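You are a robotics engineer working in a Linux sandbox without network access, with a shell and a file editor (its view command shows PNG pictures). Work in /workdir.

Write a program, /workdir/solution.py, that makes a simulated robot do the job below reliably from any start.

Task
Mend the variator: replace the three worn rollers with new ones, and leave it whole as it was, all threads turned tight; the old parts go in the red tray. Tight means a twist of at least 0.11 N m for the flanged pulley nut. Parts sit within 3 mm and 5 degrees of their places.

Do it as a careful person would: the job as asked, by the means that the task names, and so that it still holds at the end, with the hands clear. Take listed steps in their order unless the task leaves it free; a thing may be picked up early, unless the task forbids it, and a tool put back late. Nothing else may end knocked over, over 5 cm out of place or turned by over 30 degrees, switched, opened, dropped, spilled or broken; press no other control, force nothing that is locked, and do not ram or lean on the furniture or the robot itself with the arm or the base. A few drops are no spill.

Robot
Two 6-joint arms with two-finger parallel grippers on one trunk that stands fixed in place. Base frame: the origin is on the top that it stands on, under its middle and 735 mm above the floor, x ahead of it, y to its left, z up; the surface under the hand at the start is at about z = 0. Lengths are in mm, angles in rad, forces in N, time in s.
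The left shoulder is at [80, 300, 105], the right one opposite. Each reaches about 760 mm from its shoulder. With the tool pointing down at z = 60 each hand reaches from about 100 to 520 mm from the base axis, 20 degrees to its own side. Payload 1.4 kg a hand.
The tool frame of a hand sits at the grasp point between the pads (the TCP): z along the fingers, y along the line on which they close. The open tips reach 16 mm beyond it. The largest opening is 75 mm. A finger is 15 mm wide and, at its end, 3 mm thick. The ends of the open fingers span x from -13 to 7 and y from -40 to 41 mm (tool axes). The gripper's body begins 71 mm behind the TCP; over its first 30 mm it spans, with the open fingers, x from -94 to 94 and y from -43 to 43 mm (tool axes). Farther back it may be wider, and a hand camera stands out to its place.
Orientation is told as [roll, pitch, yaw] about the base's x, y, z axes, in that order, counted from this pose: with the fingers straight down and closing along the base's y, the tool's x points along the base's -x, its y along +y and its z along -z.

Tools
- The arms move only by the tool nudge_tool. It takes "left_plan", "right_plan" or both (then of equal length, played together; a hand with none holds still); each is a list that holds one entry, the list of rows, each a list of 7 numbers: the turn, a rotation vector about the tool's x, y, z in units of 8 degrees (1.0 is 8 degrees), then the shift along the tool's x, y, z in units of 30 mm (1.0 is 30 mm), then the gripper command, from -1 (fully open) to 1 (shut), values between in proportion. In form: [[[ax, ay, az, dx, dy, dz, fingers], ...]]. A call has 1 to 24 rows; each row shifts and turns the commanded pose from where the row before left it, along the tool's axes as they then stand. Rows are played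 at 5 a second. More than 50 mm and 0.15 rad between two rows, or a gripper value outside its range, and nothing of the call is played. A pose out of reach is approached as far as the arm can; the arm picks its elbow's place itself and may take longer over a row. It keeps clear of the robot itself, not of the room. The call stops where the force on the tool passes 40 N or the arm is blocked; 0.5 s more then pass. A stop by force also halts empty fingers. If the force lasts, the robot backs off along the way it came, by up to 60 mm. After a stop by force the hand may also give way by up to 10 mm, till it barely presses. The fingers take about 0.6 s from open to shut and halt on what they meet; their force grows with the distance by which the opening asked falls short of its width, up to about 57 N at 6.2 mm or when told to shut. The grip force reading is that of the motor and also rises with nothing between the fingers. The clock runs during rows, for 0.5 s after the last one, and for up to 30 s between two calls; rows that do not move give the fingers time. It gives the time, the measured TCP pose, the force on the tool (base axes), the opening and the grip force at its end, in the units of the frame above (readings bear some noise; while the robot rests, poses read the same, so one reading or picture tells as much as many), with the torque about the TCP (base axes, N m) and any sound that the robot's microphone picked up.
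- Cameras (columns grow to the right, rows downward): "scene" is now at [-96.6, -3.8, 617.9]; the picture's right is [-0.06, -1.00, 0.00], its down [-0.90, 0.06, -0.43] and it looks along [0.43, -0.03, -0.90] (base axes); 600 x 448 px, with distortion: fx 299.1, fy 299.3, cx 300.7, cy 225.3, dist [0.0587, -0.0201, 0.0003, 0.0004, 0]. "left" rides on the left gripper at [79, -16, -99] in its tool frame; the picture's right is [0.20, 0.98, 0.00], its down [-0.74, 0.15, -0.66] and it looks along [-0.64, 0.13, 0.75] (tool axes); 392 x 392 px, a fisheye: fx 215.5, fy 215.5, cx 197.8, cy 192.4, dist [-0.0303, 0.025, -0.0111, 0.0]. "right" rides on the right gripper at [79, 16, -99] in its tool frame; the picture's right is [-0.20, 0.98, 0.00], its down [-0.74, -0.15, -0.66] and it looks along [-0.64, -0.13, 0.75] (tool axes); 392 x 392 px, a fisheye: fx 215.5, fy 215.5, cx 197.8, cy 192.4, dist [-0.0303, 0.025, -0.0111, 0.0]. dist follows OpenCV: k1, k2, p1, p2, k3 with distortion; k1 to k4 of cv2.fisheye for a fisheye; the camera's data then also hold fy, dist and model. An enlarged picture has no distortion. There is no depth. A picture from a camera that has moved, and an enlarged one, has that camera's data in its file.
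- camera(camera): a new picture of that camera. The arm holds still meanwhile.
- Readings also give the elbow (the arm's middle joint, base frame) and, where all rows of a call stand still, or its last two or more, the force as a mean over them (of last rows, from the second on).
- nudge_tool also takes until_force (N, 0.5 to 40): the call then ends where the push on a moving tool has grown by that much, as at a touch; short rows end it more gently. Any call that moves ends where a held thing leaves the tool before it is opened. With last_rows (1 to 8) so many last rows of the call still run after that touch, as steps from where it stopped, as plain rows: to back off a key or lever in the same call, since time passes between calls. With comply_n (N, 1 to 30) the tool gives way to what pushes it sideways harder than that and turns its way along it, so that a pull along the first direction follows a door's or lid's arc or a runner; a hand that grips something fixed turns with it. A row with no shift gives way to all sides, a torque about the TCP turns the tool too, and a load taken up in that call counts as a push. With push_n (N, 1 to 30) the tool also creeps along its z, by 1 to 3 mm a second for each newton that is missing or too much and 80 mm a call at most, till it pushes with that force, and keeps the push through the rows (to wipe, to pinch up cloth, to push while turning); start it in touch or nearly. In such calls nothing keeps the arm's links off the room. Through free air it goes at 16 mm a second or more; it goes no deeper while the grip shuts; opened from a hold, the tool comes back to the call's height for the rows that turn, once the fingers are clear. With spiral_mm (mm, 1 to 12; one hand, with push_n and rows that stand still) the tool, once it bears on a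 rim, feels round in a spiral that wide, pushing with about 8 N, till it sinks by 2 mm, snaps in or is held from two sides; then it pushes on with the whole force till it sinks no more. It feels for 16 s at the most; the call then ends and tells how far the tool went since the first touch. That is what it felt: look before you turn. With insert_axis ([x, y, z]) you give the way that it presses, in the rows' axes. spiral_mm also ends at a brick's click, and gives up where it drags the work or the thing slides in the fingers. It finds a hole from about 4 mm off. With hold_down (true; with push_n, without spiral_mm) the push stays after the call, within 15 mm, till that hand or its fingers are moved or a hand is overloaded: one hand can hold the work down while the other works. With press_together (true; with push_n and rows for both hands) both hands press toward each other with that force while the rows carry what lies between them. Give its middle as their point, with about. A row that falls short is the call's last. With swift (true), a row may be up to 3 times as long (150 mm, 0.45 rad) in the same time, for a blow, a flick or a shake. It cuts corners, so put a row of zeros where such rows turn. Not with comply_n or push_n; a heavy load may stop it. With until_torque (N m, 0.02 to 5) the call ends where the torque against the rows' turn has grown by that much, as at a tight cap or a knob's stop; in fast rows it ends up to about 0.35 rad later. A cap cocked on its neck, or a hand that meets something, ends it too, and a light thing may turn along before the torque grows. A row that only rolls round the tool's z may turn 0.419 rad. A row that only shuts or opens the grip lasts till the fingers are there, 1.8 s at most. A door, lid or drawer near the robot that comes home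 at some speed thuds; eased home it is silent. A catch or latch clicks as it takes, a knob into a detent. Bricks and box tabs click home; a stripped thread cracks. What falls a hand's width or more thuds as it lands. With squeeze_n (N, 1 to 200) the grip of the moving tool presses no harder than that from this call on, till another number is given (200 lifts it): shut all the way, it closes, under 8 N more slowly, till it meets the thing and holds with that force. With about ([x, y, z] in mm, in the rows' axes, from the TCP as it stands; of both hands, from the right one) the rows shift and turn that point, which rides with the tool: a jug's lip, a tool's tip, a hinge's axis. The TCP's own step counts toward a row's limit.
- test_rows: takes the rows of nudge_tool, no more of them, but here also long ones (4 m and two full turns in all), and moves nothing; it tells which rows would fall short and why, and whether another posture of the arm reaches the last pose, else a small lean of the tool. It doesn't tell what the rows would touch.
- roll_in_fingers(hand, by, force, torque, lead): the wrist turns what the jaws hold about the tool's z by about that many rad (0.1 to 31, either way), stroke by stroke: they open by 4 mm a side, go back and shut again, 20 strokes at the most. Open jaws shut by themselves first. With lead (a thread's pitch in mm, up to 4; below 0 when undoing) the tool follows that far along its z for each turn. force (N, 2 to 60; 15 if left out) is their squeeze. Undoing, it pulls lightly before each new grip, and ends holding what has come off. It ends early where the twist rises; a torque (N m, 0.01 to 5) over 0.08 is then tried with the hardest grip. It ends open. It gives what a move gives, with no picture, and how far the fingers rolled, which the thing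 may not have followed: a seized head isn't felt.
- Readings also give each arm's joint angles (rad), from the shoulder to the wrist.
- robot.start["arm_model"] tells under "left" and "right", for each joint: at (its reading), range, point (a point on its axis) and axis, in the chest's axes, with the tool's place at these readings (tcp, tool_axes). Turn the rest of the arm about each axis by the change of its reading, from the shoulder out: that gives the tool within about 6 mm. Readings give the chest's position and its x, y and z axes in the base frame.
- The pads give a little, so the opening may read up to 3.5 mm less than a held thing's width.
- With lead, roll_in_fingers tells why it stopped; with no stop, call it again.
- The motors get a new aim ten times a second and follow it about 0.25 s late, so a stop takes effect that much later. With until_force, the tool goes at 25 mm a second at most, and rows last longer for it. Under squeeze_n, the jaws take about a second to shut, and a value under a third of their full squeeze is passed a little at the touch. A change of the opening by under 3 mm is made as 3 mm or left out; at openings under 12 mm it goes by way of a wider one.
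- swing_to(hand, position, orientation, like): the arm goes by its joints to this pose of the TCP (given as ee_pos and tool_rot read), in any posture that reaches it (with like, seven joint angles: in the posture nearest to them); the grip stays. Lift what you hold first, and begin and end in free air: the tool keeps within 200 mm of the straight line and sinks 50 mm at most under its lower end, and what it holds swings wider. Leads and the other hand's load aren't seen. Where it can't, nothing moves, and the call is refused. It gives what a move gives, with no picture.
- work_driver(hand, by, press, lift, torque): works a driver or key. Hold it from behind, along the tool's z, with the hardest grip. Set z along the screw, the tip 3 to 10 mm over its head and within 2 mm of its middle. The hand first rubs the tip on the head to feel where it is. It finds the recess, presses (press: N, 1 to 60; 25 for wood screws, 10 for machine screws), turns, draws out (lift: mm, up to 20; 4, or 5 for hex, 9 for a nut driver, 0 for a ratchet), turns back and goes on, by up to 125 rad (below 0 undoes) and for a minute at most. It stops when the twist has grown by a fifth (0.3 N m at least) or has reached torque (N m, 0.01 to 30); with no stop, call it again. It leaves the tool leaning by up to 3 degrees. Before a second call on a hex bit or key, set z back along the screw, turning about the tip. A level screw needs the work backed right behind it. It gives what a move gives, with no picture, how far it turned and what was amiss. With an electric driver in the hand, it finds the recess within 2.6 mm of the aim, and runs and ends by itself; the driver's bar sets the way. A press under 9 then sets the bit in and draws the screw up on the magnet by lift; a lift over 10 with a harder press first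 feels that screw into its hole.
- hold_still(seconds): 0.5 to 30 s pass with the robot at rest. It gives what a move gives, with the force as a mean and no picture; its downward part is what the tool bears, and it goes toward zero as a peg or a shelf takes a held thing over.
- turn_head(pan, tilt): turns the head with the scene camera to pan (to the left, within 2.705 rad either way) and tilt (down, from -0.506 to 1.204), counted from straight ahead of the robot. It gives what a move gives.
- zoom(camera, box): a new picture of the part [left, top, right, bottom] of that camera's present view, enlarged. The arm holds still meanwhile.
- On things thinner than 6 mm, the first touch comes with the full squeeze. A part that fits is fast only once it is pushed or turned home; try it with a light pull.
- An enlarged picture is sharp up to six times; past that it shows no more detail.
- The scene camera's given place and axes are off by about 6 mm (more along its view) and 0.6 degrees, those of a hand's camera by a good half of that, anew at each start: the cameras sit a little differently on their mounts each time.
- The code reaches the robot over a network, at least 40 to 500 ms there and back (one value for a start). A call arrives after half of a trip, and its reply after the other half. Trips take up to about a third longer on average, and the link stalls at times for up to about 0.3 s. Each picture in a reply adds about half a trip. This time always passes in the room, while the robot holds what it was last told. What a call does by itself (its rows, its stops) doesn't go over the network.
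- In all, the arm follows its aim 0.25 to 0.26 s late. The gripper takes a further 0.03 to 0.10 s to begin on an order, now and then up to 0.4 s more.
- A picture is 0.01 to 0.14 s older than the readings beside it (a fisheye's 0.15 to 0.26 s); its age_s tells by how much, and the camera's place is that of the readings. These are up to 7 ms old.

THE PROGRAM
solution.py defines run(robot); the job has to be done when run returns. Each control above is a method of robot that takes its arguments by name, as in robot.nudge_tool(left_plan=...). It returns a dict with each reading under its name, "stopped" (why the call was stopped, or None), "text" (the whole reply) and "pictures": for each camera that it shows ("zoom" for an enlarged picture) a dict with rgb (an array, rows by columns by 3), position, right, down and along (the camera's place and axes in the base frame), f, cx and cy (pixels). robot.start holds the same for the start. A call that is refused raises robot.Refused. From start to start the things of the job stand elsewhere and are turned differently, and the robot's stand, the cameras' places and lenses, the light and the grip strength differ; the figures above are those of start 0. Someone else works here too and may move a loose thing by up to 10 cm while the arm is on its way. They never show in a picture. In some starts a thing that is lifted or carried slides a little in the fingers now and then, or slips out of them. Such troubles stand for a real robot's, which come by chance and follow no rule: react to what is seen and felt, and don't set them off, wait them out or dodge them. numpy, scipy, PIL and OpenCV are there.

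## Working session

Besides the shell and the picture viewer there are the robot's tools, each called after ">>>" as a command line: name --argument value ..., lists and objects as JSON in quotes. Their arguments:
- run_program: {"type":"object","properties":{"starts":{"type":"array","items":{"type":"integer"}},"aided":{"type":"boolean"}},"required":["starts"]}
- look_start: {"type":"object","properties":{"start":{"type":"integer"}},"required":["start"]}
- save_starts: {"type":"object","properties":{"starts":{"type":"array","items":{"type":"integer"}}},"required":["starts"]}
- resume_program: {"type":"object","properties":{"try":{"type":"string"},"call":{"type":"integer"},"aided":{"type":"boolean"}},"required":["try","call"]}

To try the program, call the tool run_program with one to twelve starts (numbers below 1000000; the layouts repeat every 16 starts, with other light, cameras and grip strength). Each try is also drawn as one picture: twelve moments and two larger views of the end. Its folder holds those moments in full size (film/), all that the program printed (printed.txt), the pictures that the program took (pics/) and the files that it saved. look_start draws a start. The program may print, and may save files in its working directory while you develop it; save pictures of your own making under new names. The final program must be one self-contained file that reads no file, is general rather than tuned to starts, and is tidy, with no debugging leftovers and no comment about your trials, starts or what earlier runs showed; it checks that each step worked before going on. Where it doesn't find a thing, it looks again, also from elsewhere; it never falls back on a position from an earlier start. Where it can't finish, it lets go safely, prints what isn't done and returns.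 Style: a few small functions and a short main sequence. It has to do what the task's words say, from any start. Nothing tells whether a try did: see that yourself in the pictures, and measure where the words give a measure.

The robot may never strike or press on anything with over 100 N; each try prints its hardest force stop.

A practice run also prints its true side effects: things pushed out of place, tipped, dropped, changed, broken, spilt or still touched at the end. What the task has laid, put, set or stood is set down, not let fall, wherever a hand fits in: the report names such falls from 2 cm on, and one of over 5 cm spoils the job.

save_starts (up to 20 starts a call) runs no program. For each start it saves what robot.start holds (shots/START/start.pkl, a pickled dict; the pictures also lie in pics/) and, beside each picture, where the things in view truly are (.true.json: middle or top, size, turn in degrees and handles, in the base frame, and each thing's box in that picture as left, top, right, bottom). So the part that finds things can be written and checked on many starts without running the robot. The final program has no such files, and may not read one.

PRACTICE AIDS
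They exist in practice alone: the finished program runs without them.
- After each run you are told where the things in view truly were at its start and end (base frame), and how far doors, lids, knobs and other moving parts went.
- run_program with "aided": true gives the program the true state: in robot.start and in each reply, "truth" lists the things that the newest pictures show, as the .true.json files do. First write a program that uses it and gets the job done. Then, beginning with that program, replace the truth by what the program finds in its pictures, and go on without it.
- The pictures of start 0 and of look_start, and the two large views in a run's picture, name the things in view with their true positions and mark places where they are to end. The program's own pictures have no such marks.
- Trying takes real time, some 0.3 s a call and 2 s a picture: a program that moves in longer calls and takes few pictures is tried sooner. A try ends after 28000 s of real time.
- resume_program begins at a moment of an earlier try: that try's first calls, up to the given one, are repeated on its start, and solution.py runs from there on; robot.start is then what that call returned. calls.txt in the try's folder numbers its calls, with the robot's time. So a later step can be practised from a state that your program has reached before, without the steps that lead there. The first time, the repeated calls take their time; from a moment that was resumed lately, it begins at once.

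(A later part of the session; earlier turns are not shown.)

```bash
cd /workdir; cat src/a_*.py src/b_*.py
```

```text
"""Mends a scooter variator: nut and ramp plate off, worn rollers out, new ones in, plate and nut back on.

Lengths are in mm and angles in rad; poses are 4 x 4 matrices. The arms' readings are some millimetres and degrees
off, so each hand keeps an estimate of its error, which it renews whenever its camera sees the variator.
"""
import itertools
from contextlib import suppress
from dataclasses import dataclass
from functools import cache

import cv2
import numpy as np
from scipy.ndimage import binary_fill_holes, map_coordinates
from scipy.spatial.transform import Rotation

UP = np.array([0., 0., 1.])
DOWN = np.diag([-1., 1., -1.])
TIP = 16.
RANDOM = np.random.default_rng(0)


class Mishap(Exception):
    """A try has failed; the step may look again and start anew."""


class Trouble(Exception):
    """A step has failed for good."""


# ---------------------------------------------------------------- poses

def turn(vector):
    return cv2.Rodrigues(np.asarray(vector, float))[0]


def pose(position=(0, 0, 0), rotation=np.eye(3)):
    T = np.eye(4)
    T[:3, :3], T[:3, 3] = rotation, position
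    return T


def upright(position, yaw=0.):
    return pose(position, turn(yaw * UP))


def hand_pose(point, yaw, pitch=0., lean=0., short=0.):
    """The tool's pose with the fingertips this short of a point; pitch is about the line on which they close."""
    return pose(point, turn(yaw * UP) @ turn([0, pitch, 0]) @ DOWN @ turn([lean, 0, 0])) @ pose([0, 0, -TIP - short])


def place(T, points):
    return np.asarray(points, float) @ T[:3, :3].T + T[:3, 3]


def moved(T, step):
    """T shifted by step[:3] and turned on the spot by step[3:], both in the base's axes."""
    step = np.r_[step, np.zeros(6 - len(step))]
    return pose(T[:3, 3] + step[:3], turn(step[3:]) @ T[:3, :3])


def step_to(A, B):
    return np.r_[B[:3, 3] - A[:3, 3], Rotation.from_matrix(B[:3, :3] @ A[:3, :3].T).as_rotvec()]


def stepped(poses, pace, swing):
    """The poses, with so many between them that no step is longer than pace or turns by more than swing."""
    way = [poses[0]]
    for A, B in itertools.pairwise(poses):
        whole = step_to(A, B)
        count = int(max(np.linalg.norm(whole[:3]) / pace, np.linalg.norm(whole[3:]) / swing)) + 1
        way += [moved(A, whole * (k + 1) / count) for k in range(count)]
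    return way


def carried(offset):
    """The matrix that takes a small step of a body at one point to its step at another point, offset from it."""
    M = np.eye(6)
    M[:3, 3:] = np.cross(np.eye(3), offset).T
    return M


def wrap(angle, period=2 * np.pi):
    return (angle + period / 2) % period - period / 2


def heading(vector):
    return np.arctan2(vector[1], vector[0])


def apart(a, b):
    """The distance between points as seen from above."""
    return np.linalg.norm(np.asarray(a)[..., :2] - np.asarray(b)[..., :2], axis=-1)


def flat(angle):
    return np.array([np.cos(angle), np.sin(angle), 0.])


def spread(*sigmas):
    return np.diag(np.square(sigmas))


def grid(*ranges):
    return np.array(list(itertools.product(*ranges)), float)


# ---------------------------------------------------------------- shapes
# A shape is a list of convex parts, each covering those before it: (corners, colour, sign). The sign tells whether
# the part shows more (1) or less (-1) of the colour than what lies around it, or either (0); a part without a colour
# only covers. A shape may also be a function that gives such a list for the place from which it is seen.

def drum(radius, *heights, at=(0, 0), sides=48):
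    angles = np.arange(sides) * 2 * np.pi / sides
    return np.array([[at[0] + radius * np.cos(a), at[1] + radius * np.sin(a), z] for z in heights for a in angles])


# A finger's cross-sections in the tool's frame: z, least x, most x, thickness.
FINGER = np.array([(16, -5.1, 4.5, 3), (15.5, -5.5, 6.3, 3), (-9, -25.3, 7.5, 6.5), (-29, -44, 9, 15),
                   (-41, -62, 10, 20), (-52, -98, 11, 25), (-68, -98, 11, 26)])


def fingers(opening):
    """The corners of the two fingers' convex pieces in the tool's frame, beginning with their ends."""
    pieces = [np.array([(x, opening / 2 + y, z) for z, *xs, thick in FINGER[a:b] for x in xs for y in (0.15, thick)])
              for a, b in ((0, 3), (2, 5), (4, 7))]
    return [piece * [1, side, 1] for piece in pieces for side in (-1, 1)]


@cache
def hand_points(opening, above=0):
    """Points all over the fingers from this far above their tips, the gripper's body and its camera."""
    cuts = [[np.interp(-z, -FINGER[:, 0], column) for column in FINGER.T] for z in np.arange(TIP - above, -68, -3)]
    finger = np.vstack([grid(np.linspace(low, high, int(high - low) // 5 + 2), np.linspace(0, thick, 3), [z])
                        for z, low, high, thick in cuts]) + [0, opening / 2, 0]
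    body = grid(np.linspace(-94, 15, 12), np.linspace(-43, 43, 9), (-68, -100))
    camera = grid(np.linspace(64, 100, 6), np.linspace(-32, 32, 9), (-86, -118))
    return np.vstack([finger, finger * [1, -1, 1], body, camera])


def around(count, parts):
    """The parts, repeated evenly round the z axis."""
    return [(place(upright((0, 0, 0), k * 2 * np.pi / count), corners), colour, sign)
            for corners, colour, sign in parts for k in range(count)]


def roller_shape(eye):
    """A new roller about its middle, with its axis along z."""
    body = np.vstack([drum(9.97, -6.6, 6.6, sides=32), drum(9.2, -7.4, 7.4, sides=32)])
    return [(body, 'green', 1)] + [(drum(6.9, np.sign(eye[2]) * 7.5, sides=24), 'green', -1)] * int(abs(eye[2]) > 25)


def worn_shape(eye):
    body, *core = roller_shape(eye)
    rings = [(corners * [size, size, 1], 'warm', sign) for corners, _, _ in core for size, sign in ((1, 1), (0.58, -1))]
    return [(body[0] * [0.96, 0.96, 1], 'warm', 0), *rings]


def nut_shape(eye):
    """The nut, standing on its flange."""
    flange, hexagon = (drum(13.6, 0.3, 1.7), 'brass', 1), (drum(10.97, 2, 14, sides=6), 'light', 0)
    if eye[2] < 0:
        return [hexagon, flange, (drum(6.2, 0), 'light', 0)]
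    return [flange, hexagon, (drum(10.97, 14, sides=6), 'light', 0), (drum(6.2, 14), 'light', 0)]


def plate_shape(eye):
    """The ramp plate, lying on its rim, with its three slots and the guides beside them."""
    rim, bore = (drum(47.6, 0.3, 2.4), 'steel', 1), (drum(7.9, 23.3 if eye[2] > 0 else 10), 'light', 0)
    if eye[2] < 0:
        return [rim, bore, *around(3, [(grid((39, 47.5), (-6, 6), [1]), 'light', 0)])]
    guide = np.vstack([grid((39, 47.7), [3], (0, 6.2)), grid((39, 47.7), [6], [6.2]), [(39, 6, 5), (47.7, 6, 2.4)]])
    return [rim, (drum(14, 12, 24), None, 0), bore, *around(3, [(grid((39, 49), (-3.1, 3.1), [4]), 'steel', -1)]),
            *around(3, [(guide * [1, side, 1], 'light', 0) for side in (-1, 1)])]


CHANNEL_R, CHANNEL_Z, PLATE_Z, NUT_Z, SHAFT_Z, PITCH = 29.5, 70., 77., 101., 114., 1.25
THREAD_Z = 109.  # the nut's foot where its thread takes
NUT_GRIP, HUB_GRIP = 6.5, 14.5  # the fingertips' height above the foot of the nut and of the plate
SPARE = 14.  # by how much the fingers open wider than a part
TIGHT = 0.3  # N m as read: the 0.11 that is asked, with room for the wrist's friction
LYING = pose(rotation=turn([np.pi / 2, 0, 0]))
VARIATOR = [(grid((-70, 70), (-70, 70), (0, 8)), 'blue', 1),
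            *[(drum(5.3, 10, 12.4, at=at, sides=12), 'blue', -1) for at in grid((-59, 59), (-59, 59))],
            (drum(57.5, 32), None, 0), (drum(57.5, 57.3), 'light', 1), (drum(50.85, 73.25), 'light', 1),
            (drum(47.7, 79.4), None, 0), (drum(14, 90, 115), None, 0)]
SHAFT = [(drum(11, 70, 88), None, 0), (drum(7, 88, SHAFT_Z), None, 0)]
WALLS = [(place(upright((0, 0, 0), np.pi / 6), grid((20, 45), (8.7 * side, 10.9 * side), [69.5])), 'light', 0)
         for side in (-1, 1)]
RIBS = [*around(6, WALLS), *SHAFT]
LEAN = 0.31  # how far the mast's column leans back for each mm of height
MAST = [(drum(52, 0, 25), 'blue', 1), (np.vstack([drum(24, 70), drum(24, 400, at=(-330 * LEAN, 0))]), None, 0)]
POSTS = [*around(3, [(grid((40, 48), (-1.75, 1.75), (74, 87)), 'light', 0)]), *SHAFT]


@dataclass(eq=False)
class Part:
    """A thing that is carried. Its own z axis is the one that it is round about."""
    name: str
    shape: object
    hull: np.ndarray  # points that enclose it
    radius: float
    width: float  # what the fingers read when they hold it for the work
    tilts: tuple  # how its axis may lean when it lies loose, beginning with the way that it should
    period: float  # the turn about its axis after which it looks the same; 0 if it is round
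    tint: tuple  # the least and the most blue and green that it shows, beyond the table's
    aside: tuple  # about where it is laid down for a while, on the left hand's side

    def matches(self, tones):
        return ((tones[..., :2] > self.tint[0]) & (tones[..., :2] < self.tint[1])).all(-1)


NEW = Part('new roller', roller_shape, drum(10, -7.5, 7.5), radius=12, width=14.4,
           tilts=(np.pi / 2, 0, 0.5, 1.05), period=0, tint=((-9, 0.28), (9, 9)), aside=(140, 120))
WORN = Part('worn roller', worn_shape, NEW.hull, radius=12, width=14.4,
            tilts=NEW.tilts, period=0, tint=((-0.4, -0.12), (0.4, 0.2)), aside=(140, 120))
NUT = Part('nut', nut_shape, np.vstack([drum(13.6, 0, 2), drum(11, 14)]), radius=14, width=18.3,
           tilts=(0, 0.45, 1.85, 2.7, np.pi), period=np.pi / 3, tint=((-9, 0.09), (-0.03, 0.42)), aside=(240, 300))
PLATE = Part('ramp plate', plate_shape, np.vstack([drum(47.6, 0, 6), drum(14, 24)]), radius=48, width=27.6,
             tilts=(0, 0.25, 0.6, 1.0), period=2 * np.pi / 3, tint=((0.38, -0.03), (0.8, 0.1)), aside=(120, 135))


def squared(held):
    """A part's pose in the hand, once the pads have centred it and turned it square to them."""
    across = np.sign(held[1, 2]) * UP if abs(held[1, 2]) > 0.7 else flat(heading(held[1, :3]))
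    return pose(held[:3, 3] * [1, 0, 1], turn(np.cross(held[:3, :3] @ across, [0, 1, 0])) @ held[:3, :3])


def turns_of(part, T):
    """The part's pose T, turned in small steps about its own axis."""
    return [T @ upright((0, 0, 0), angle) for angle in np.arange(-0.5, 0.5, 0.1 if part is NUT else 0.04) * part.period]


# ---------------------------------------------------------------- pictures

def signed(sign, values):
    return sign * values if sign else np.abs(values)


class View:
    """An enlarged picture, the pose of its camera, and the parts that hide things in it."""

    def __init__(self, picture, camera, covers=()):
        self.camera, self.covers = camera, list(covers)
        self.f, self.middle = picture['f'], np.array([picture['cx'], picture['cy']])
        r, g, b = cv2.GaussianBlur(picture['rgb'].astype(np.float32), (0, 0), 0.7).transpose(2, 0, 1)
        self.colours = dict(light=(r + g + b) / 3, blue=b - r, green=g - (r + b) / 2, warm=r,
                            steel=-1.5 * abs(b - r) - g / 2, brass=390 * (g - b) / (r + g + b + 60))
        self.size = np.array(r.shape[::-1])

    def project(self, points):
        seen = (points - self.camera[:3, 3]) @ self.camera[:3, :3]
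        return self.f * seen[..., :2] / np.maximum(seen[..., 2:], 1) + self.middle

    def point_at(self, pixel, height):
        ray = self.camera[:3, :3] @ np.r_[(np.asarray(pixel) - self.middle) / self.f, 1]
        return self.camera[:3, 3] + ray * (height - self.camera[2, 3]) / min(ray[2], -0.01)

    def sample(self, colour, pixels):
        return map_coordinates(self.colours[colour], [pixels[..., 1], pixels[..., 0]], order=1, mode='nearest')

    def share(self, colour, points):
        pixels = self.project(points)
        return self.sample(colour, pixels) / (self.sample('light', pixels) + 8)

    def tones(self, points):
        """The shares of blue and green and the logarithm of the light on a grid of points."""
        blue, green = self.share('blue', points), self.share('green', points)
        light = np.log(self.sample('light', self.project(points)) + 8)
        return cv2.GaussianBlur(np.dstack([blue, green, light]), (0, 0), 0.8)

    def shows(self, points, covers=()):
        """Which of the points are in the picture and not behind a cover."""
        hidden = np.zeros(self.size[::-1], np.uint8)
        for cover in [*self.covers, *covers]:
            cv2.fillConvexPoly(hidden, self.hull(cover)[1].round().astype(np.int32), 1)
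        pixels, ahead = self.project(points), (points - self.camera[:3, 3]) @ self.camera[:3, 2] > 1
        return ahead & self.holds(pixels) & (map_coordinates(hidden, [pixels[..., 1], pixels[..., 0]], order=0) == 0)

    def holds(self, pixels, margin=3):
        return ((pixels >= margin) & (pixels < self.size - 1 - margin)).all(-1)

    def hull(self, corners):
        pixels = self.project(corners).clip(-2e4, 2e4)
        order = cv2.convexHull(pixels.astype(np.float32), returnPoints=False)[:, 0]
        return corners[order], pixels[order]

    def outline(self, shape, T, spacing=5):
        """The shape's visible edges: for each part its points, their outward pixel normals, colour and sign."""
        hidden, edges = np.zeros(self.size[::-1], np.uint8), []
        shape = shape(place(np.linalg.inv(T), self.camera[:3, 3])) if callable(shape) else shape
        parts = [(place(T, corners), colour, sign) for corners, colour, sign in shape]
        for corners, colour, sign in reversed(parts + [(cover, None, 0) for cover in self.covers]):
            ends, pixels = self.hull(corners)
            if colour:
                sides = np.roll(pixels, -1, 0) - pixels
                run = np.r_[0, np.cumsum(np.linalg.norm(sides, axis=1))]
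                at = np.interp(np.arange(0.5, run[-1], max(spacing, run[-1] / 400)), run, np.arange(len(run)))
                k = at.astype(int)
                points = ends[k] + (at - k)[:, None] * (np.roll(ends, -1, 0) - ends)[k]
                normals = sides[k][:, ::-1] * [1, -1] / np.diff(run)[k, None]
                u = self.project(points)
                free = self.holds(u)
                free[free] = hidden[tuple(u[free].round().astype(int).T[::-1])] == 0
                edges.append((points[free], normals[free], colour, sign))
            cv2.fillConvexPoly(hidden, pixels.round().astype(np.int32), 1)
            cv2.polylines(hidden, [pixels.round().astype(np.int32)], True, 1, 4)
        return edges

    def contrast(self, colour, pixels, normals, gap):
        inner, outer = pixels - gap * normals, pixels + gap * normals
        level = (self.sample('light', inner) + self.sample('light', outer)) / 2 + 15
        return (self.sample(colour, inner) - self.sample(colour, outer)) / level

    def scores(self, shape, T, steps=np.zeros((1, 6)), gap=2.):
        """How well the shape's edges show, from -1 to 1, with T moved by each of the small steps."""
        marks = []
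        for points, normals, colour, sign in self.outline(shape, T, 3 + gap):
            shifted = points + steps[:, None, :3] + np.cross(steps[:, None, 3:], points - T[:3, 3])
            marks.append(np.tanh(3 * signed(sign, self.contrast(colour, self.project(shifted), normals, gap))))
        marks = np.concatenate(marks, 1)
        return marks.sum(1) / max(marks.shape[1], 10)

    def find(self, shape, guesses, doubt, tries=4):
        """Seeks the shape around the guesses, as far as their covariance allows. Gives what fit gives."""
        steps = RANDOM.multivariate_normal(np.zeros(6), 2 * doubt, 300 + 2000 // len(guesses))
        steps[0] = 0
        middle = guesses[0][:3, 3]
        gap = np.clip(0.3 * self.project(middle + steps[:, :3]).std(0).max(), 2, 14)
        marks = np.array([self.scores(shape, T, steps, gap) for T in guesses])
        reaches = [reach for reach in (18, 12, 8, 5) if reach < 2 * gap] + [3, 3, 2, 2]
        fits = [self.fit(shape, guesses[k], doubt, moved(guesses[k], steps[j]), reaches)
                for k, j in zip(*np.unravel_index(np.argsort(-marks, None)[:tries], marks.shape))]
        return max(fits, key=lambda fit: fit[2])

    def match(self, shape, T, reach):
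        """Seeks each edge point of the shape within reach pixels: points, normals, pixels found, how many sought."""
        offsets = np.arange(-reach - 0.5, reach + 0.6, 0.5)
        found, sought = [], 0
        for points, normals, colour, sign in self.outline(shape, T):
            line = self.project(points)[:, None] + offsets[:, None] * normals[:, None]
            rise = signed(sign, self.sample(colour, line - 0.5 * normals[:, None])
                          - self.sample(colour, line + 0.5 * normals[:, None]))
            k = np.argmax(rise * np.exp(-0.5 * (offsets / reach) ** 2), 1).clip(1, len(offsets) - 2)
            i = np.arange(len(k))
            before, peak, after = rise[i, k - 1], rise[i, k], rise[i, k + 1]
            fine = 0.25 * np.clip((before - after) / np.minimum(before - 2 * peak + after, -1e-6), -2, 2)
            pixels = line[i, k] + fine[:, None] * normals
            good = signed(sign, self.contrast(colour, pixels, normals, 1.5)) > 0.07
            good &= peak >= 0.9 * np.maximum(before, after)
            found.append((points[good], normals[good], pixels[good]))
            sought += len(points)
        return *map(np.concatenate, zip(*found)), sought

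    def fit(self, shape, guess, doubt, start=None, reaches=(8, 5, 3, 2, 2)):
        """Lays the shape onto its edges, given a guess with its covariance: pose, covariance, share of edges met."""
        T, prior = guess if start is None else start, np.linalg.inv(doubt)
        tiny = np.array([0.05] * 3 + [5e-4] * 3)
        for reach in reaches:
            points, normals, pixels, sought = self.match(shape, T, reach)
            own = place(np.linalg.inv(T), points)

            def misses(T):
                return ((self.project(place(T, own)) - pixels) * normals).sum(1)

            for _ in range(4):
                miss = misses(T)
                slope = np.array([misses(moved(T, step)) - miss for step in np.diag(tiny)]).T / tiny
                weight = 1 / (1 + (miss / max(0.4, reach / 5)) ** 2) / max(0.7, reach / 3) ** 2
                firmness = slope.T * weight @ slope + prior
                T = moved(T, np.linalg.solve(firmness, prior @ step_to(T, guess) - slope.T * weight @ miss))
        return T, np.linalg.inv(firmness), np.sum(np.abs(misses(T)) < 0.8 + self.f / 2000) / max(sought, 20)


def lens_pose(picture):
    axes = np.array([picture['right'], picture['down'], picture['along']], float).T
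    return pose(picture['position'], Rotation.from_matrix(axes).as_matrix())


def enlarge(robot, name, camera, points):
    """An enlarged picture of the part of a camera's view that holds the points."""
    lens = robot.start['pictures'][name]
    seen = place(np.linalg.inv(camera), points)
    off = np.linalg.norm(seen[:, :2], axis=1, keepdims=True) + 1e-9
    angle = np.arctan2(off, seen[:, 2:])
    radius = angle if lens.get('model') == 'fisheye' else np.tan(np.minimum(angle, 1.3))
    size = np.array(lens['rgb'].shape[1::-1])
    pixels = (lens['f'] * radius * seen[:, :2] / off + [lens['cx'], lens['cy']]).clip(0, size)
    extent = size * np.clip(max(np.ptp(pixels, axis=0) / size), 1 / 6, 1)
    corner = ((pixels.min(0) + pixels.max(0) - extent) / 2).clip(0, size - extent)
    return robot.zoom(camera=name, box=[int(v) for v in (*corner, *(corner + extent))])['pictures']['zoom']
```

```bash
cd /workdir; cat src/c_*.py
```

```text
# ---------------------------------------------------------------- hands

class Hand:
    """One arm with its gripper and camera. All poses given to it and by it are true ones, as far as it knows."""

    JOINTS = [0, 1, 3, 4, 5, 6]
    PLAY = np.radians([0.2, 0.15, 0.2, 0.3, 0.3, 0.3])
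    STICKING = np.radians([0.08, 0.48, 0.32, 0.2, 0.15, 0.14])  # how far a joint's aim must lead for it to move
    JUMPS = np.radians([0, 1, 0, 0, 0.5, 0])  # a joint that starts with a jump is not used for less than this
    ELBOW_Y = -365.  # beyond this an elbow would come near the wall at the bench's right end

    def __init__(self, robot, side):
        self.robot, self.side, self.reply = robot, side, robot.start
        model, chest = robot.start['arm_model'][side], np.array(robot.start['chest position'])
        self.axes, self.pivots, self.rest, self.limits = (np.array(model[key])[self.JOINTS]
                                                          for key in ('axis', 'point', 'at', 'range'))
        self.pivots += chest
        self.home, self.goal, self.lead = self.reading, self.reading, np.zeros(6)
        self.mount = np.linalg.inv(self.reading) @ lens_pose(robot.start['pictures'][side])
        self.grip, self.wide, self.load = -1., 75., 0.  # the fingers' command, their last opening, the width gripped
        self.part = self.held = self.source = None  # what it carries, its pose in the hand, and where the hand took it
        # The error's terms: joint offsets, sag, play, the tool's own offset, and that of the whole bench.
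        self.error = np.zeros(30)
        self.doubt = spread(*np.radians([1, 1, 1, 1.5, 2.5, 3.5]), *np.radians([0, 1, 5, 10, 5, 0]) / 1000, *self.PLAY,
                            1, 1, 1, *[0.007] * 3, 4, 4, 2, 0.005, 0.005, 0.012)

    def tell(self, name):
        return np.array(self.reply[f'{self.side}_{name}'], float)

    @property
    def reading(self):
        return pose(self.tell('ee_pos'), Rotation.from_euler('xyz', self.tell('tool_rot')).as_matrix() @ DOWN)

    @property
    def joints(self):
        return self.tell('joint angles')[self.JOINTS]

    @property
    def opening(self):
        return float(self.tell('gripper_width'))

    @property
    def pose(self):
        return moved(self.reading, self.error_terms(self.joints) @ self.error)

    @property
    def miss(self):
        """The step from where the fingertips are to where they were last sent."""
        return step_to(self.pose @ pose(TIP * UP), self.goal @ pose(TIP * UP))

    def bearing(self, point):
        return heading(point - self.pivots[0])

    def chain(self, joints):
        """The tool's pose at these joint angles, its step for a turn of each joint, and the elbow's place."""
        T, axes, pivots = np.eye(4), [], []
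        for axis, pivot, angle in zip(self.axes, self.pivots, joints - self.rest):
            axes.append(T[:3, :3] @ axis)
            pivots.append(place(T, pivot))
            R = turn(axis * angle)
            T = T @ pose(pivot - R @ pivot, R)
        T = T @ self.home
        return T, np.c_[np.cross(axes, T[:3, 3] - np.array(pivots)), axes].T, pivots[2]

    def error_terms(self, joints):
        T, J, _ = self.chain(joints)
        lever = (carried(T[:3, :3] @ [-44, 0, -90]) @ J)[2]
        return np.hstack([J, J * lever, J, np.kron(np.eye(2), T[:3, :3]), carried(T[:3, 3] - [250, 0, 0])])

    def solve(self, T, joints=None):
        """The joint readings that bring the tool to T, and how far they stay from their limits (-1: there are none)."""
        if joints is None:
            bearing = self.bearing(T[:3, 3] - 44 * T[:3, 0] - 150 * T[:3, 2])
            roll = wrap(heading(T[:3, 1]) - np.pi / 2 - bearing)
            joints = np.array([bearing * self.axes[0, 2], 0.3, 1.5, 1.3, np.pi / 2, roll * self.axes[5, 2]])
        for _ in range(25):
            at, J, elbow = self.chain(joints)
            miss = step_to(moved(at, self.error_terms(joints) @ self.error), T)
            change = np.linalg.lstsq(J, miss, rcond=None)[0]
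            joints = joints + change / max(1, np.abs(change).max() / 0.4)
            if np.abs(change).max() < 2e-4:
                slacks = [*(joints - self.limits[:, 0]), *(self.limits[:, 1] - joints), (elbow[1] - self.ELBOW_Y) / 260]
                return joints, max(min(slacks), -0.9)
        return joints, -1.

    def trace(self, poses):
        """The joint readings along these poses, and the least slack after the first."""
        way = [self.solve(poses[0], self.joints)]
        for T in poses[1:]:
            way.append(self.solve(T, way[-1][0]))
        return np.array([joints for joints, _ in way]), min(slack for _, slack in way[1:])

    def reaches(self, *poses, slack=0.03):
        return all(self.solve(T)[1] > slack for T in poses)

    def leaned(self, T):
        """T, with the fingers leaning away from the shoulder if the wrist cannot bend far enough for it."""
        for _ in range(40):
            joints, slack = self.solve(T)
            if joints[3] < self.limits[3, 1] - 0.02 and slack > -1:
                break
            T = moved(T, np.r_[0, 0, 0, -0.02 * flat(self.bearing(T[:3, 3]) + np.pi / 2)])
        return T

    def call(self, name, **arguments):
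        before = self.joints
        self.reply = getattr(self.robot, name)(**arguments)
        change = np.linalg.norm(self.joints - before)
        keep = np.ones(30)
        keep[12:18] = np.exp(-change / 0.6)
        self.error *= keep
        self.doubt *= np.outer(keep, keep)
        self.doubt[12:18, 12:18] += spread(*self.PLAY) * (1 - keep[12] ** 2 + min(0.1, change * 20))
        self.lead *= not self.reply['stopped']
        if self.load and (self.opening < self.load / 2 - 2 or 'left the tool' in str(self.reply['stopped'])):
            name, self.load, self.part = self.part.name if self.part else 'part', 0., None
            raise Mishap(f'the {name} slipped out of the {self.side} hand')
        return self.reply['stopped']

    @staticmethod
    def rows(aims, grip):
        steps = [step_to(np.eye(4), np.linalg.inv(A) @ B) for A, B in itertools.pairwise(aims)]
        return [[*map(float, np.r_[step[3:] / np.radians(8), step[:3] / 30, grip])] for step in steps]

    def play(self, aims, **options):
        """Plays the steps between these aims and a row of rest. Tells why it was stopped, if it was."""
        rows = self.rows(stepped([*aims, aims[-1]], 48, 0.148), self.grip)
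        for first in range(0, len(rows), 24):
            if stopped := self.call('nudge_tool', **{f'{self.side}_plan': [rows[first:first + 24]]}, **options):
                return stopped
            if 'would meet' in self.reply['text']:
                self.call('nudge_tool', **{f'{self.side}_plan': [self.rows([pose(), pose(-25 * UP)], self.grip)]})
                raise Mishap(f'the {self.side} arm came too near the robot itself')
        return None

    def spare(self, way):
        """The way in joint angles, with the jumpy joints left still if they would barely move."""
        still = np.ptp(way, axis=0) < self.JUMPS
        T, J, _ = self.chain(way[-1])
        J = np.diag([1, 1, 1, 30, 30, 30]) @ carried(TIP * T[:3, 2]) @ J
        dropped = (way - way[0]) * still
        return way - dropped + dropped @ (np.linalg.pinv(J * ~still) @ J).T

    def follow(self, poses, pace=30., swing=0.138, **options):
        """Moves by as much as lies between these poses, one after the other, by pace mm and swing rad a row at most."""
        way, slack = self.trace(stepped(poses, pace, swing))
        if slack == -1:
            raise Mishap(f'a way is out of reach of the {self.side} arm')
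        self.goal, aims = poses[-1], [self.chain(way[0] + self.lead)[0]]
        for before, after in itertools.pairwise(self.spare(way)):
            self.lead = np.clip(self.lead + 5 * (after - before), -self.STICKING, self.STICKING)
            aims.append(self.chain(after + self.lead)[0])
        stopped = self.play(aims, **options)
        if stopped and not options:
            raise Mishap(f'the {self.side} arm was stopped ({stopped})')
        return stopped

    def check_arrival(self, within):
        if np.linalg.norm(self.miss[:3]) > within:
            raise Mishap(f'the {self.side} hand did not get where it should')

    def lift(self, height, pace=8.):
        pressed = moved(self.pose, np.clip(self.miss[2], -5, 0) * UP)
        self.follow([pressed, self.leaned(moved(self.pose, height * UP))], pace)

    def ease(self, start, T, *heights):
        """Creeps down the last bit to T, which the sticking joints follow best."""
        self.follow([start] + [moved(T, height * UP) for height in (*heights, 3, 2, 1.5, 1, 0.5, 0)], 8)

    def go(self, T, within=5.):
        """Comes down to T; till the fingertips are that near, it rises a little and comes again."""
        self.ease(self.pose, T)
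        for _ in range(3):
            if np.linalg.norm(self.miss * [1, 1, 0.35, 8, 8, 25]) > within and self.miss[2] > -7:
                self.ease(moved(self.pose, 0.25 * self.miss), T, 8, 8)
        self.check_arrival(7)

    def lower(self, T):
        """Goes slowly down to T, pressing a little if need be. Tells whether it got there."""
        for _ in range(3):
            self.follow([self.pose, T], 1.5)
            if self.miss[2] > -1.5:
                break
        return self.miss[2] > -3

    def aloft(self, T):
        """T at the travelling height, well away from the mast and from the arm's own foot."""
        hanging = place(self.held, self.part.hull)[:, 2].max() if self.part else 0
        at = np.r_[T[:2, 3], max(T[2, 3], 155, SHAFT_Z + hanging)]
        for centre, radius in ((np.zeros(3), 150), (self.pivots[0], 195)) * 3:
            at[0] = max(at[0], 95)
            at += max(0, radius - apart(at, centre)) * flat(heading(at - centre))
        return self.leaned(pose(at, T[:3, :3]))

    def route(self, start, end):
        """The poses on the way up from start, across and down to end."""
        ends = [self.aloft(T) for T in (start, end)]
        first, last = (self.solve(T)[0] for T in ends)
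        count = int(max(np.abs(last - first).max() / 0.26, apart(ends[0][:3, 3], ends[1][:3, 3]) / 64)) + 1
        across = []
        for share in np.linspace(0, 1, count + 1)[1:-1]:
            joints = first + share * (last - first)
            turned = moved(self.chain(joints)[0], self.error_terms(joints) @ self.error)
            across.append(self.aloft(pose(ends[0][:3, 3] * (1 - share) + ends[1][:3, 3] * share, turned[:3, :3])))
        up, down = (self.leaned(moved(T, max(0, 95 - T[2, 3]) * UP)) for T in (start, end))
        return [start, up, ends[0], *across, ends[1], down, self.leaned(end)]

    def travel(self, T):
        self.follow(self.route(self.pose, T), 33)
        self.check_arrival(25)

    def allows(self, T, opening):
        """Whether the arm can travel to T and move a little there, opened so wide, without meeting the robot itself."""
        if not self.reaches(T, moved(T, 18 * UP)):
            return False
        near = [moved(T, 6 * flat(angle) + up * UP) for up in (16, -3) for angle in np.arange(4) * np.pi / 2]
        way, slack = self.trace(self.route(self.pose, T) + near)
        rows = self.rows([self.chain(joints)[0] for joints in (way[0], *way[1:][-24:])], 1 - 2 * opening / 75)
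        return slack > -0.03 and 'every row is in reach' in self.robot.test_rows(**{f'{self.side}_plan': [rows]})

    def open_to(self, width):
        self.part, self.load, self.wide, self.grip = None, 0., width, 1 - 2 * width / 75
        self.play([pose()])

    def take(self, width):
        """Shuts the fingers on a thing of this width."""
        self.grip = 1.
        self.play([pose()], squeeze_n=40)
        if abs(self.opening - width) > 2.2:
            raise Mishap(f'the {self.side} fingers shut to {self.opening} mm, not {width}')
        self.load = self.opening

    def look(self, points, covered=True):
        """An enlarged view of these points, in which the fingers and, if covered, the part in them hide things."""
        T, covers = self.pose, fingers(self.opening)
        if covered and self.part:
            covers.append(place(self.held, 1.04 * self.part.hull))
        picture = enlarge(self.robot, self.side, T @ self.mount, points)
        return View(picture, T @ self.mount, [place(T, cover) for cover in covers])

    def spot(self, part, guesses, doubt):
        """The part's pose near the guesses from a new picture, or None."""
        margin = part.radius + 2 + 2.5 * np.sqrt(doubt.diagonal()[:3].max())
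        region = np.vstack([drum(margin, 0, sides=8), drum(12, -10, 16, sides=4)])
        T, _, met = self.look(guesses[0][:3, 3] + region, False).find(part.shape, guesses, doubt)
        return T if met > 0.45 else None

    def locate(self, part, guesses, doubt):
        T = self.spot(part, guesses, doubt)
        if T is None:
            raise Mishap(f'the {self.side} camera does not show the {part.name} where it should be')
        return T

    def carry(self, part, T, source):
        """Notes that it now carries the part, which was at T when the hand was at source."""
        self.part, self.held, self.source = part, squared(np.linalg.inv(source) @ T), source

    def measure_held(self):
        """Looks how the carried part sits in the fingers, where it may have slid."""
        T = self.pose
        axes = np.kron(np.eye(2), T[:3, :3])
        seen = self.spot(self.part, [T @ self.held], axes @ spread(2, 0.6, 2, 0.012, 0.03, 0.03) @ axes.T)
        if seen is not None:
            self.held = np.linalg.inv(T) @ seen

    def find_fingers(self):
        """Learns where the camera sits from where it shows the open fingertips."""
        parts = fingers(self.opening)
        shape = [(part, 'warm', -1) for part in parts[:2]] + [(part, None, 0) for part in parts[2:]]
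        view = View(enlarge(self.robot, self.side, self.mount, grid((25, -20), (-55, 55), [TIP])), self.mount)
        T, _, met = view.find(shape, [pose()], spread(3.5, 3.5, 3.5, 1e-4, 1e-4, 1e-4))
        if met > 0.6:
            self.mount = np.linalg.inv(T) @ self.mount
        return met > 0.6

    def sight(self, variator):
        """Looks at the variator, whose pose is known, and learns the arm's error from it. Gives the view, or None."""
        view = self.look(place(variator, np.vstack([drum(82, 0, sides=8), drum(58, 95, sides=8)])))
        slope = -carried(variator[:3, 3] - self.pose[:3, 3]) @ self.error_terms(self.joints)
        doubt = slope @ self.doubt @ slope.T + spread(*[0.05] * 3, *[3e-4] * 3)
        seen, left, met = view.find(VARIATOR, [variator], doubt)
        if met < 0.4:
            return None
        gain = self.doubt @ slope.T @ np.linalg.inv(doubt)
        self.doubt = self.doubt - gain @ (doubt - left) @ gain.T
        back = variator @ np.linalg.inv(seen)
        true = back @ self.pose
        for _ in range(2):
            self.error = self.error - gain @ carried(variator[:3, 3] - true[:3, 3]) @ step_to(self.pose, true)
        view.camera, view.covers = back @ view.camera, [place(back, cover) for cover in view.covers]
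        return view
```

```bash
cd /workdir; cat src/d_*.py
```

```text
# ---------------------------------------------------------------- the bench as the head sees it

CELL = 2.
TABLE = np.dstack(np.meshgrid(np.arange(-80, 560, CELL), np.arange(-420, 420, CELL), [0], indexing='ij'))


def head_view(robot, camera, points):
    return View(enlarge(robot, 'scene', camera, points), camera)


def find_variator(robot):
    """The variator's pose and the true pose of the head's camera, or None."""
    camera = lens_pose(robot.camera(camera='scene')['pictures']['scene'])
    wide = head_view(robot, camera, grid((-60, 500), (-330, 330), [0]))
    steps = grid(np.arange(-140, 190, 5), np.arange(-260, 260, 5), *[[0]] * 4)
    turns = [upright([250, 0, 0], yaw) for yaw in np.radians(np.arange(-45, 45, 6))]
    marks = np.array([wide.scores(VARIATOR, T, steps, 4) for T in turns])
    k, j = np.unravel_index(marks.argmax(), marks.shape)
    rough = moved(turns[k], steps[j])
    view = head_view(robot, camera, place(rough, drum(115, 0, 90, sides=8)))
    seen, _, met = view.find(VARIATOR, [rough], spread(6, 6, 4, 0.008, 0.008, 0.06))
    if met < 0.5:
        return None
    # The variator stands upright on the table, so what is seen of its height and tilt is the camera's error;
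    # and so is the way from the base's origin to where the mast's foot is seen.
    off = carried(camera[:3, 3] - seen[:3, 3])
    doubt = np.linalg.inv(off) @ spread(3.5, 3.5, 4.5, 0.006, 0.006, 0.006) @ np.linalg.inv(off).T
    tilt = step_to(upright([*seen[:2, 3], 0], heading(seen[:3, 0])), seen)[2:5]
    true = moved(seen, -doubt[:, 2:5] @ np.linalg.solve(doubt[2:5, 2:5], tilt))
    variator = upright([*true[:2, 3], 0], heading(true[:3, 0]))
    wide.camera = variator @ np.linalg.inv(seen) @ camera
    foot, _, met = wide.find(MAST, [pose()], spread(6, 6, 0.01, 1e-4, 1e-4, 1e-4))
    return [moved(T, -foot[:2, 3] * (met > 0.7)) for T in (variator, wide.camera)]


def look_round(robot):
    """What find_variator gives, with the head turned elsewhere if need be."""
    if seen := find_variator(robot):
        return seen
    for pan, tilt in ((0, 1.05), (0.3, 1.1), (-0.3, 1.1)):
        robot.turn_head(pan=pan, tilt=tilt)
        if seen := find_variator(robot):
            return seen
    raise Trouble('the variator was not found')


def depth_in(mask):
    """For each cell of the table, how far it lies inside the mask."""
    return CELL * cv2.distanceTransform(np.pad(mask, 1).astype(np.uint8), cv2.DIST_L2, 5)[1:-1, 1:-1]


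def peaks(mask, least, gap):
    """Up to five points of the table that lie deepest inside the mask, at least so deep and so far apart."""
    depth = depth_in(mask)
    depth, points = cv2.GaussianBlur(depth, (0, 0), 1.5) * (depth >= least), []
    while depth.max() > 0 and len(points) < 5:
        points.append(TABLE[np.unravel_index(depth.argmax(), depth.shape)])
        depth *= apart(TABLE, points[-1]) > gap
    return points


def red_at(view, points):
    return view.shows(points) & (view.share('green', points) < -0.19)


def tray_spots(view):
    """Points in the tray, well away from its walls, with room for a roller, the roomiest first."""
    foot, free, rim = (red_at(view, TABLE + height * UP) for height in (0, 14, 28))
    spots = peaks(free & (depth_in(binary_fill_holes(foot) & binary_fill_holes(rim)) > 14), 11, 14)
    if not spots:
        raise Mishap('the tray was not seen')
    return spots


class Bench:
    """The two hands and what is known of the things before them."""

    def __init__(self, robot):
        self.robot, self.hands = robot, [Hand(robot, side) for side in ('left', 'right')]
        self.variator, self.eye = look_round(robot)
        self.axis = self.variator[:3, 3]
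        self.main = min(self.hands, key=lambda hand: apart(hand.pivots[0], self.axis))
        self.ready, self.takers = set(), [self.main]  # the hands that know their errors, and those fit for the step
        self.posts, self.turn = 0., 0.  # how the sheave's posts are turned, and how the plate was
        self.undisturbed, self.seated = set(range(6)), []  # channels whose rollers are in place, and those rollers
        self.laid, self.tried = {}, []  # where parts were laid down, and the grips that were tried on them
        self.plated, self.binned, self.tight = True, 0, False  # plate on, worn rollers in the tray, nut tight
        self.bare, self.heights = np.zeros(TABLE.shape[:2], bool), np.full(TABLE.shape[:2], 55.)
        self.open = apart(TABLE, (200, 0)) < 190
        self.first_tones = self.survey().tones(TABLE + 12 * UP)
        self.open = self.bare

    def close_view(self):
        return head_view(self.robot, self.eye, self.axis + drum(62, 55, 105, sides=8))

    def survey(self, view=None):
        """Maps where the table is bare and how high things may stand, as far as the view, or the head, shows it."""
        self.overview = view = view or head_view(self.robot, self.eye, grid((30, 480), (-380, 380), [0]))
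        shown, tones = view.shows(TABLE), cv2.GaussianBlur(view.tones(TABLE), (0, 0), 1.2)
        if (shown & self.open).sum() > 300:
            self.wood = np.median(tones[shown & self.open], 0)
            blue, green, light = (tones - self.wood).transpose(2, 0, 1)
            bare = (abs(blue) < 0.2) & (abs(green) < 0.037) & (abs(light) < 0.7)
            low = ((abs(blue) < 0.2) & (green > -0.11)) | ((green > 0.06) & (blue < 4 * green))  # wood, rollers
            tray = depth_in(depth_in(green < -0.2) < 20) < 28
            heights = np.select([bare, tray & (green < -0.037), low], [0, 30, 18],
                                np.maximum(55, 1.5 * depth_in(~low)))
            self.bare, self.heights = np.where(shown, bare, self.bare), np.where(shown, heights, self.heights)
            self.level(place(self.variator, np.vstack([drum(100, 0), drum(55, 100)])))
            for T in self.seated:
                self.heights[apart(TABLE, T[:3, 3]) < 10] = CHANNEL_Z + 10
        return view

    def level(self, hull):
        """Takes a thing off the map of heights."""
        self.heights[self.overview.shows(TABLE) & ~self.overview.shows(TABLE, [hull])] = 0

    def spots(self, part, view, region=True):
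        """Where the view shows the part's colour in about its size, other than in its place."""
        points, hidden = TABLE + 12 * UP, [place(T, 1.2 * NEW.hull) for T in self.seated if part is not PLATE]
        tones = view.tones(points) - self.wood
        mask = part.matches(tones)
        if part is PLATE:
            mask &= view.shows(points, [self.axis + drum(58, 30, 75)]) | (tones[..., 2] < 0.1)
        if part is WORN:
            hidden += [place(T, 1.15 * other.hull) for other, T in self.laid.items() if other is not WORN]
            darkness = cv2.morphologyEx(tones[..., 2], cv2.MORPH_BLACKHAT, np.ones((17, 17)))
            mask &= darkness > np.where(tones[..., 0] > 0.11, 0.2, 0.35)
        mask = cv2.morphologyEx(mask.astype(np.uint8), cv2.MORPH_CLOSE, np.ones((5, 5))) > 0
        mask &= view.shows(points, hidden) & (apart(points, (0, 0)) < 560) & (region | (part is NEW))
        spots = peaks(mask, max(3.9, 0.35 * part.radius), 1.4 * part.radius)
        return sorted((self.first_met(view, at + 12 * UP) for at in spots), key=lambda at: -at[2])

    def first_met(self, view, at):
        """Where a thing lies that the view shows at this point above the table: there, or on the variator before it."""
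        ray = np.array([view.point_at(view.project(at), height) for height in np.arange(124, 11, -2)])
        met = np.flatnonzero((self.clearance(ray) < 0) & (apart(ray, self.axis) < 60))
        return ray[max(0, met[0] - 4)] if met.size else at

    def changes(self, view):
        """Where the head's view shows the variator's top or differs from its first one."""
        differs = (np.abs(view.tones(TABLE + 12 * UP) - self.first_tones) > (0.1, 0.05, 0.3)).any(-1)
        return differs | (view.shows(TABLE + 12 * UP) & ~view.shows(TABLE + 12 * UP, [self.axis + drum(48, 70, 85)]))

    def clearance(self, points):
        """How far each point stays from the variator, the mast and the arms' feet."""
        drums = [(57.5, 57.5), (51, 69), (11, 88), (7, SHAFT_Z)] + [(47.6, 80), (32, 85), (14, NUT_Z)] * self.plated
        solids = [(self.axis, radius, top) for radius, top in drums]
        solids += [(self.axis + out * flat(self.posts + k * PLATE.period), 1.8, 89)
                   for k in range(3) for out in (41, 44, 47)]
        solids += [((0, 0), 52, 25), ((0, 0), 45, 55), (np.outer(70 - points[:, 2], (LEAN, 0)), 21, 700)]
        solids += [(hand.pivots[0], 40, 140) for hand in self.hands]
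        base = (np.abs(place(np.linalg.inv(self.variator), points)) - [70, 70, 8]).max(1)
        rim = np.maximum(abs(apart(points, self.axis) - 49) - 2, points[:, 2] - 73.3)
        gaps = [np.maximum(apart(points, at) - radius, points[:, 2] - top) for at, radius, top in solids]
        return np.min([base, rim, *gaps], 0)

    def crowding(self, points):
        """How deep these points may lie within other things, or within the room that the arms keep round their feet."""
        i, j = ((points - TABLE[0, 0])[:, :2] / CELL).round().astype(int).clip(0, np.array(self.bare.shape) - 1).T
        depths = (self.heights[i, j] > 0) * (self.heights[i, j] + 5 - points[:, 2]).clip(0)
        feet = [max(0, 75 - apart(points, hand.pivots[0]).min()) for hand in self.hands]
        return np.sort(depths)[-8:].mean() + sum(feet)

    def roomy(self, points):
        return not self.crowding(points) and self.clearance(points).min() > 15

    def free_spots(self, radius, near):
        """Points of the table with bare room for a thing of this radius, the roomiest and nearest first."""
        points, room = TABLE[::6, ::6].reshape(-1, 3), depth_in(self.bare)[::6, ::6].ravel()
        cost = 0.15 * apart(points, near) - np.minimum(room, radius + 30)
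        usable = (room > radius + 6) & (apart(points, (0, 0)) > 125) & (points[:, 0] > 50) & (points[:, 0] < 400)
        for hand in self.hands:
            usable &= apart(points, hand.pivots[0]) > 170
        return points[usable][np.argsort(cost[usable])]

    def times_tried(self, G):
        return sum(np.linalg.norm(step_to(old, G) / [25, 25, 25, 0.3, 0.3, 0.3]) < 1 for old in self.tried)

    def channel(self, k):
        """The frame of a roller's place, with x outward along its channel."""
        return upright(self.axis, self.posts + np.radians(30 + 60 * k)) @ pose([CHANNEL_R, 0, CHANNEL_Z])

    def rest(self, *hands):
        for hand in hands:
            if apart(hand.pose[:3, 3], hand.home[:3, 3]) > 30:
                hand.travel(hand.home)

    def use(self, hand):
        """Gives the bench to this hand. The first time, it learns its errors from three views of the variator."""
        self.rest(*set(self.hands) - {hand})
        if hand not in self.ready:
            found = False
            for angle in (0, 1.2, -1.2):
                hand.travel(hand_pose(self.axis + 142 * UP, hand.bearing(self.axis) + angle))
                found = found or hand.find_fingers()
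                if found:
                    self.sight(hand)
            if not found:
                raise Mishap(f'the {hand.side} camera does not show the fingers')
            self.ready.add(hand)
        return hand

    def sight(self, hand):
        view = hand.sight(self.variator) or hand.sight(self.variator)
        if not view:
            raise Mishap(f'the {hand.side} camera does not show the variator')
        return view
```

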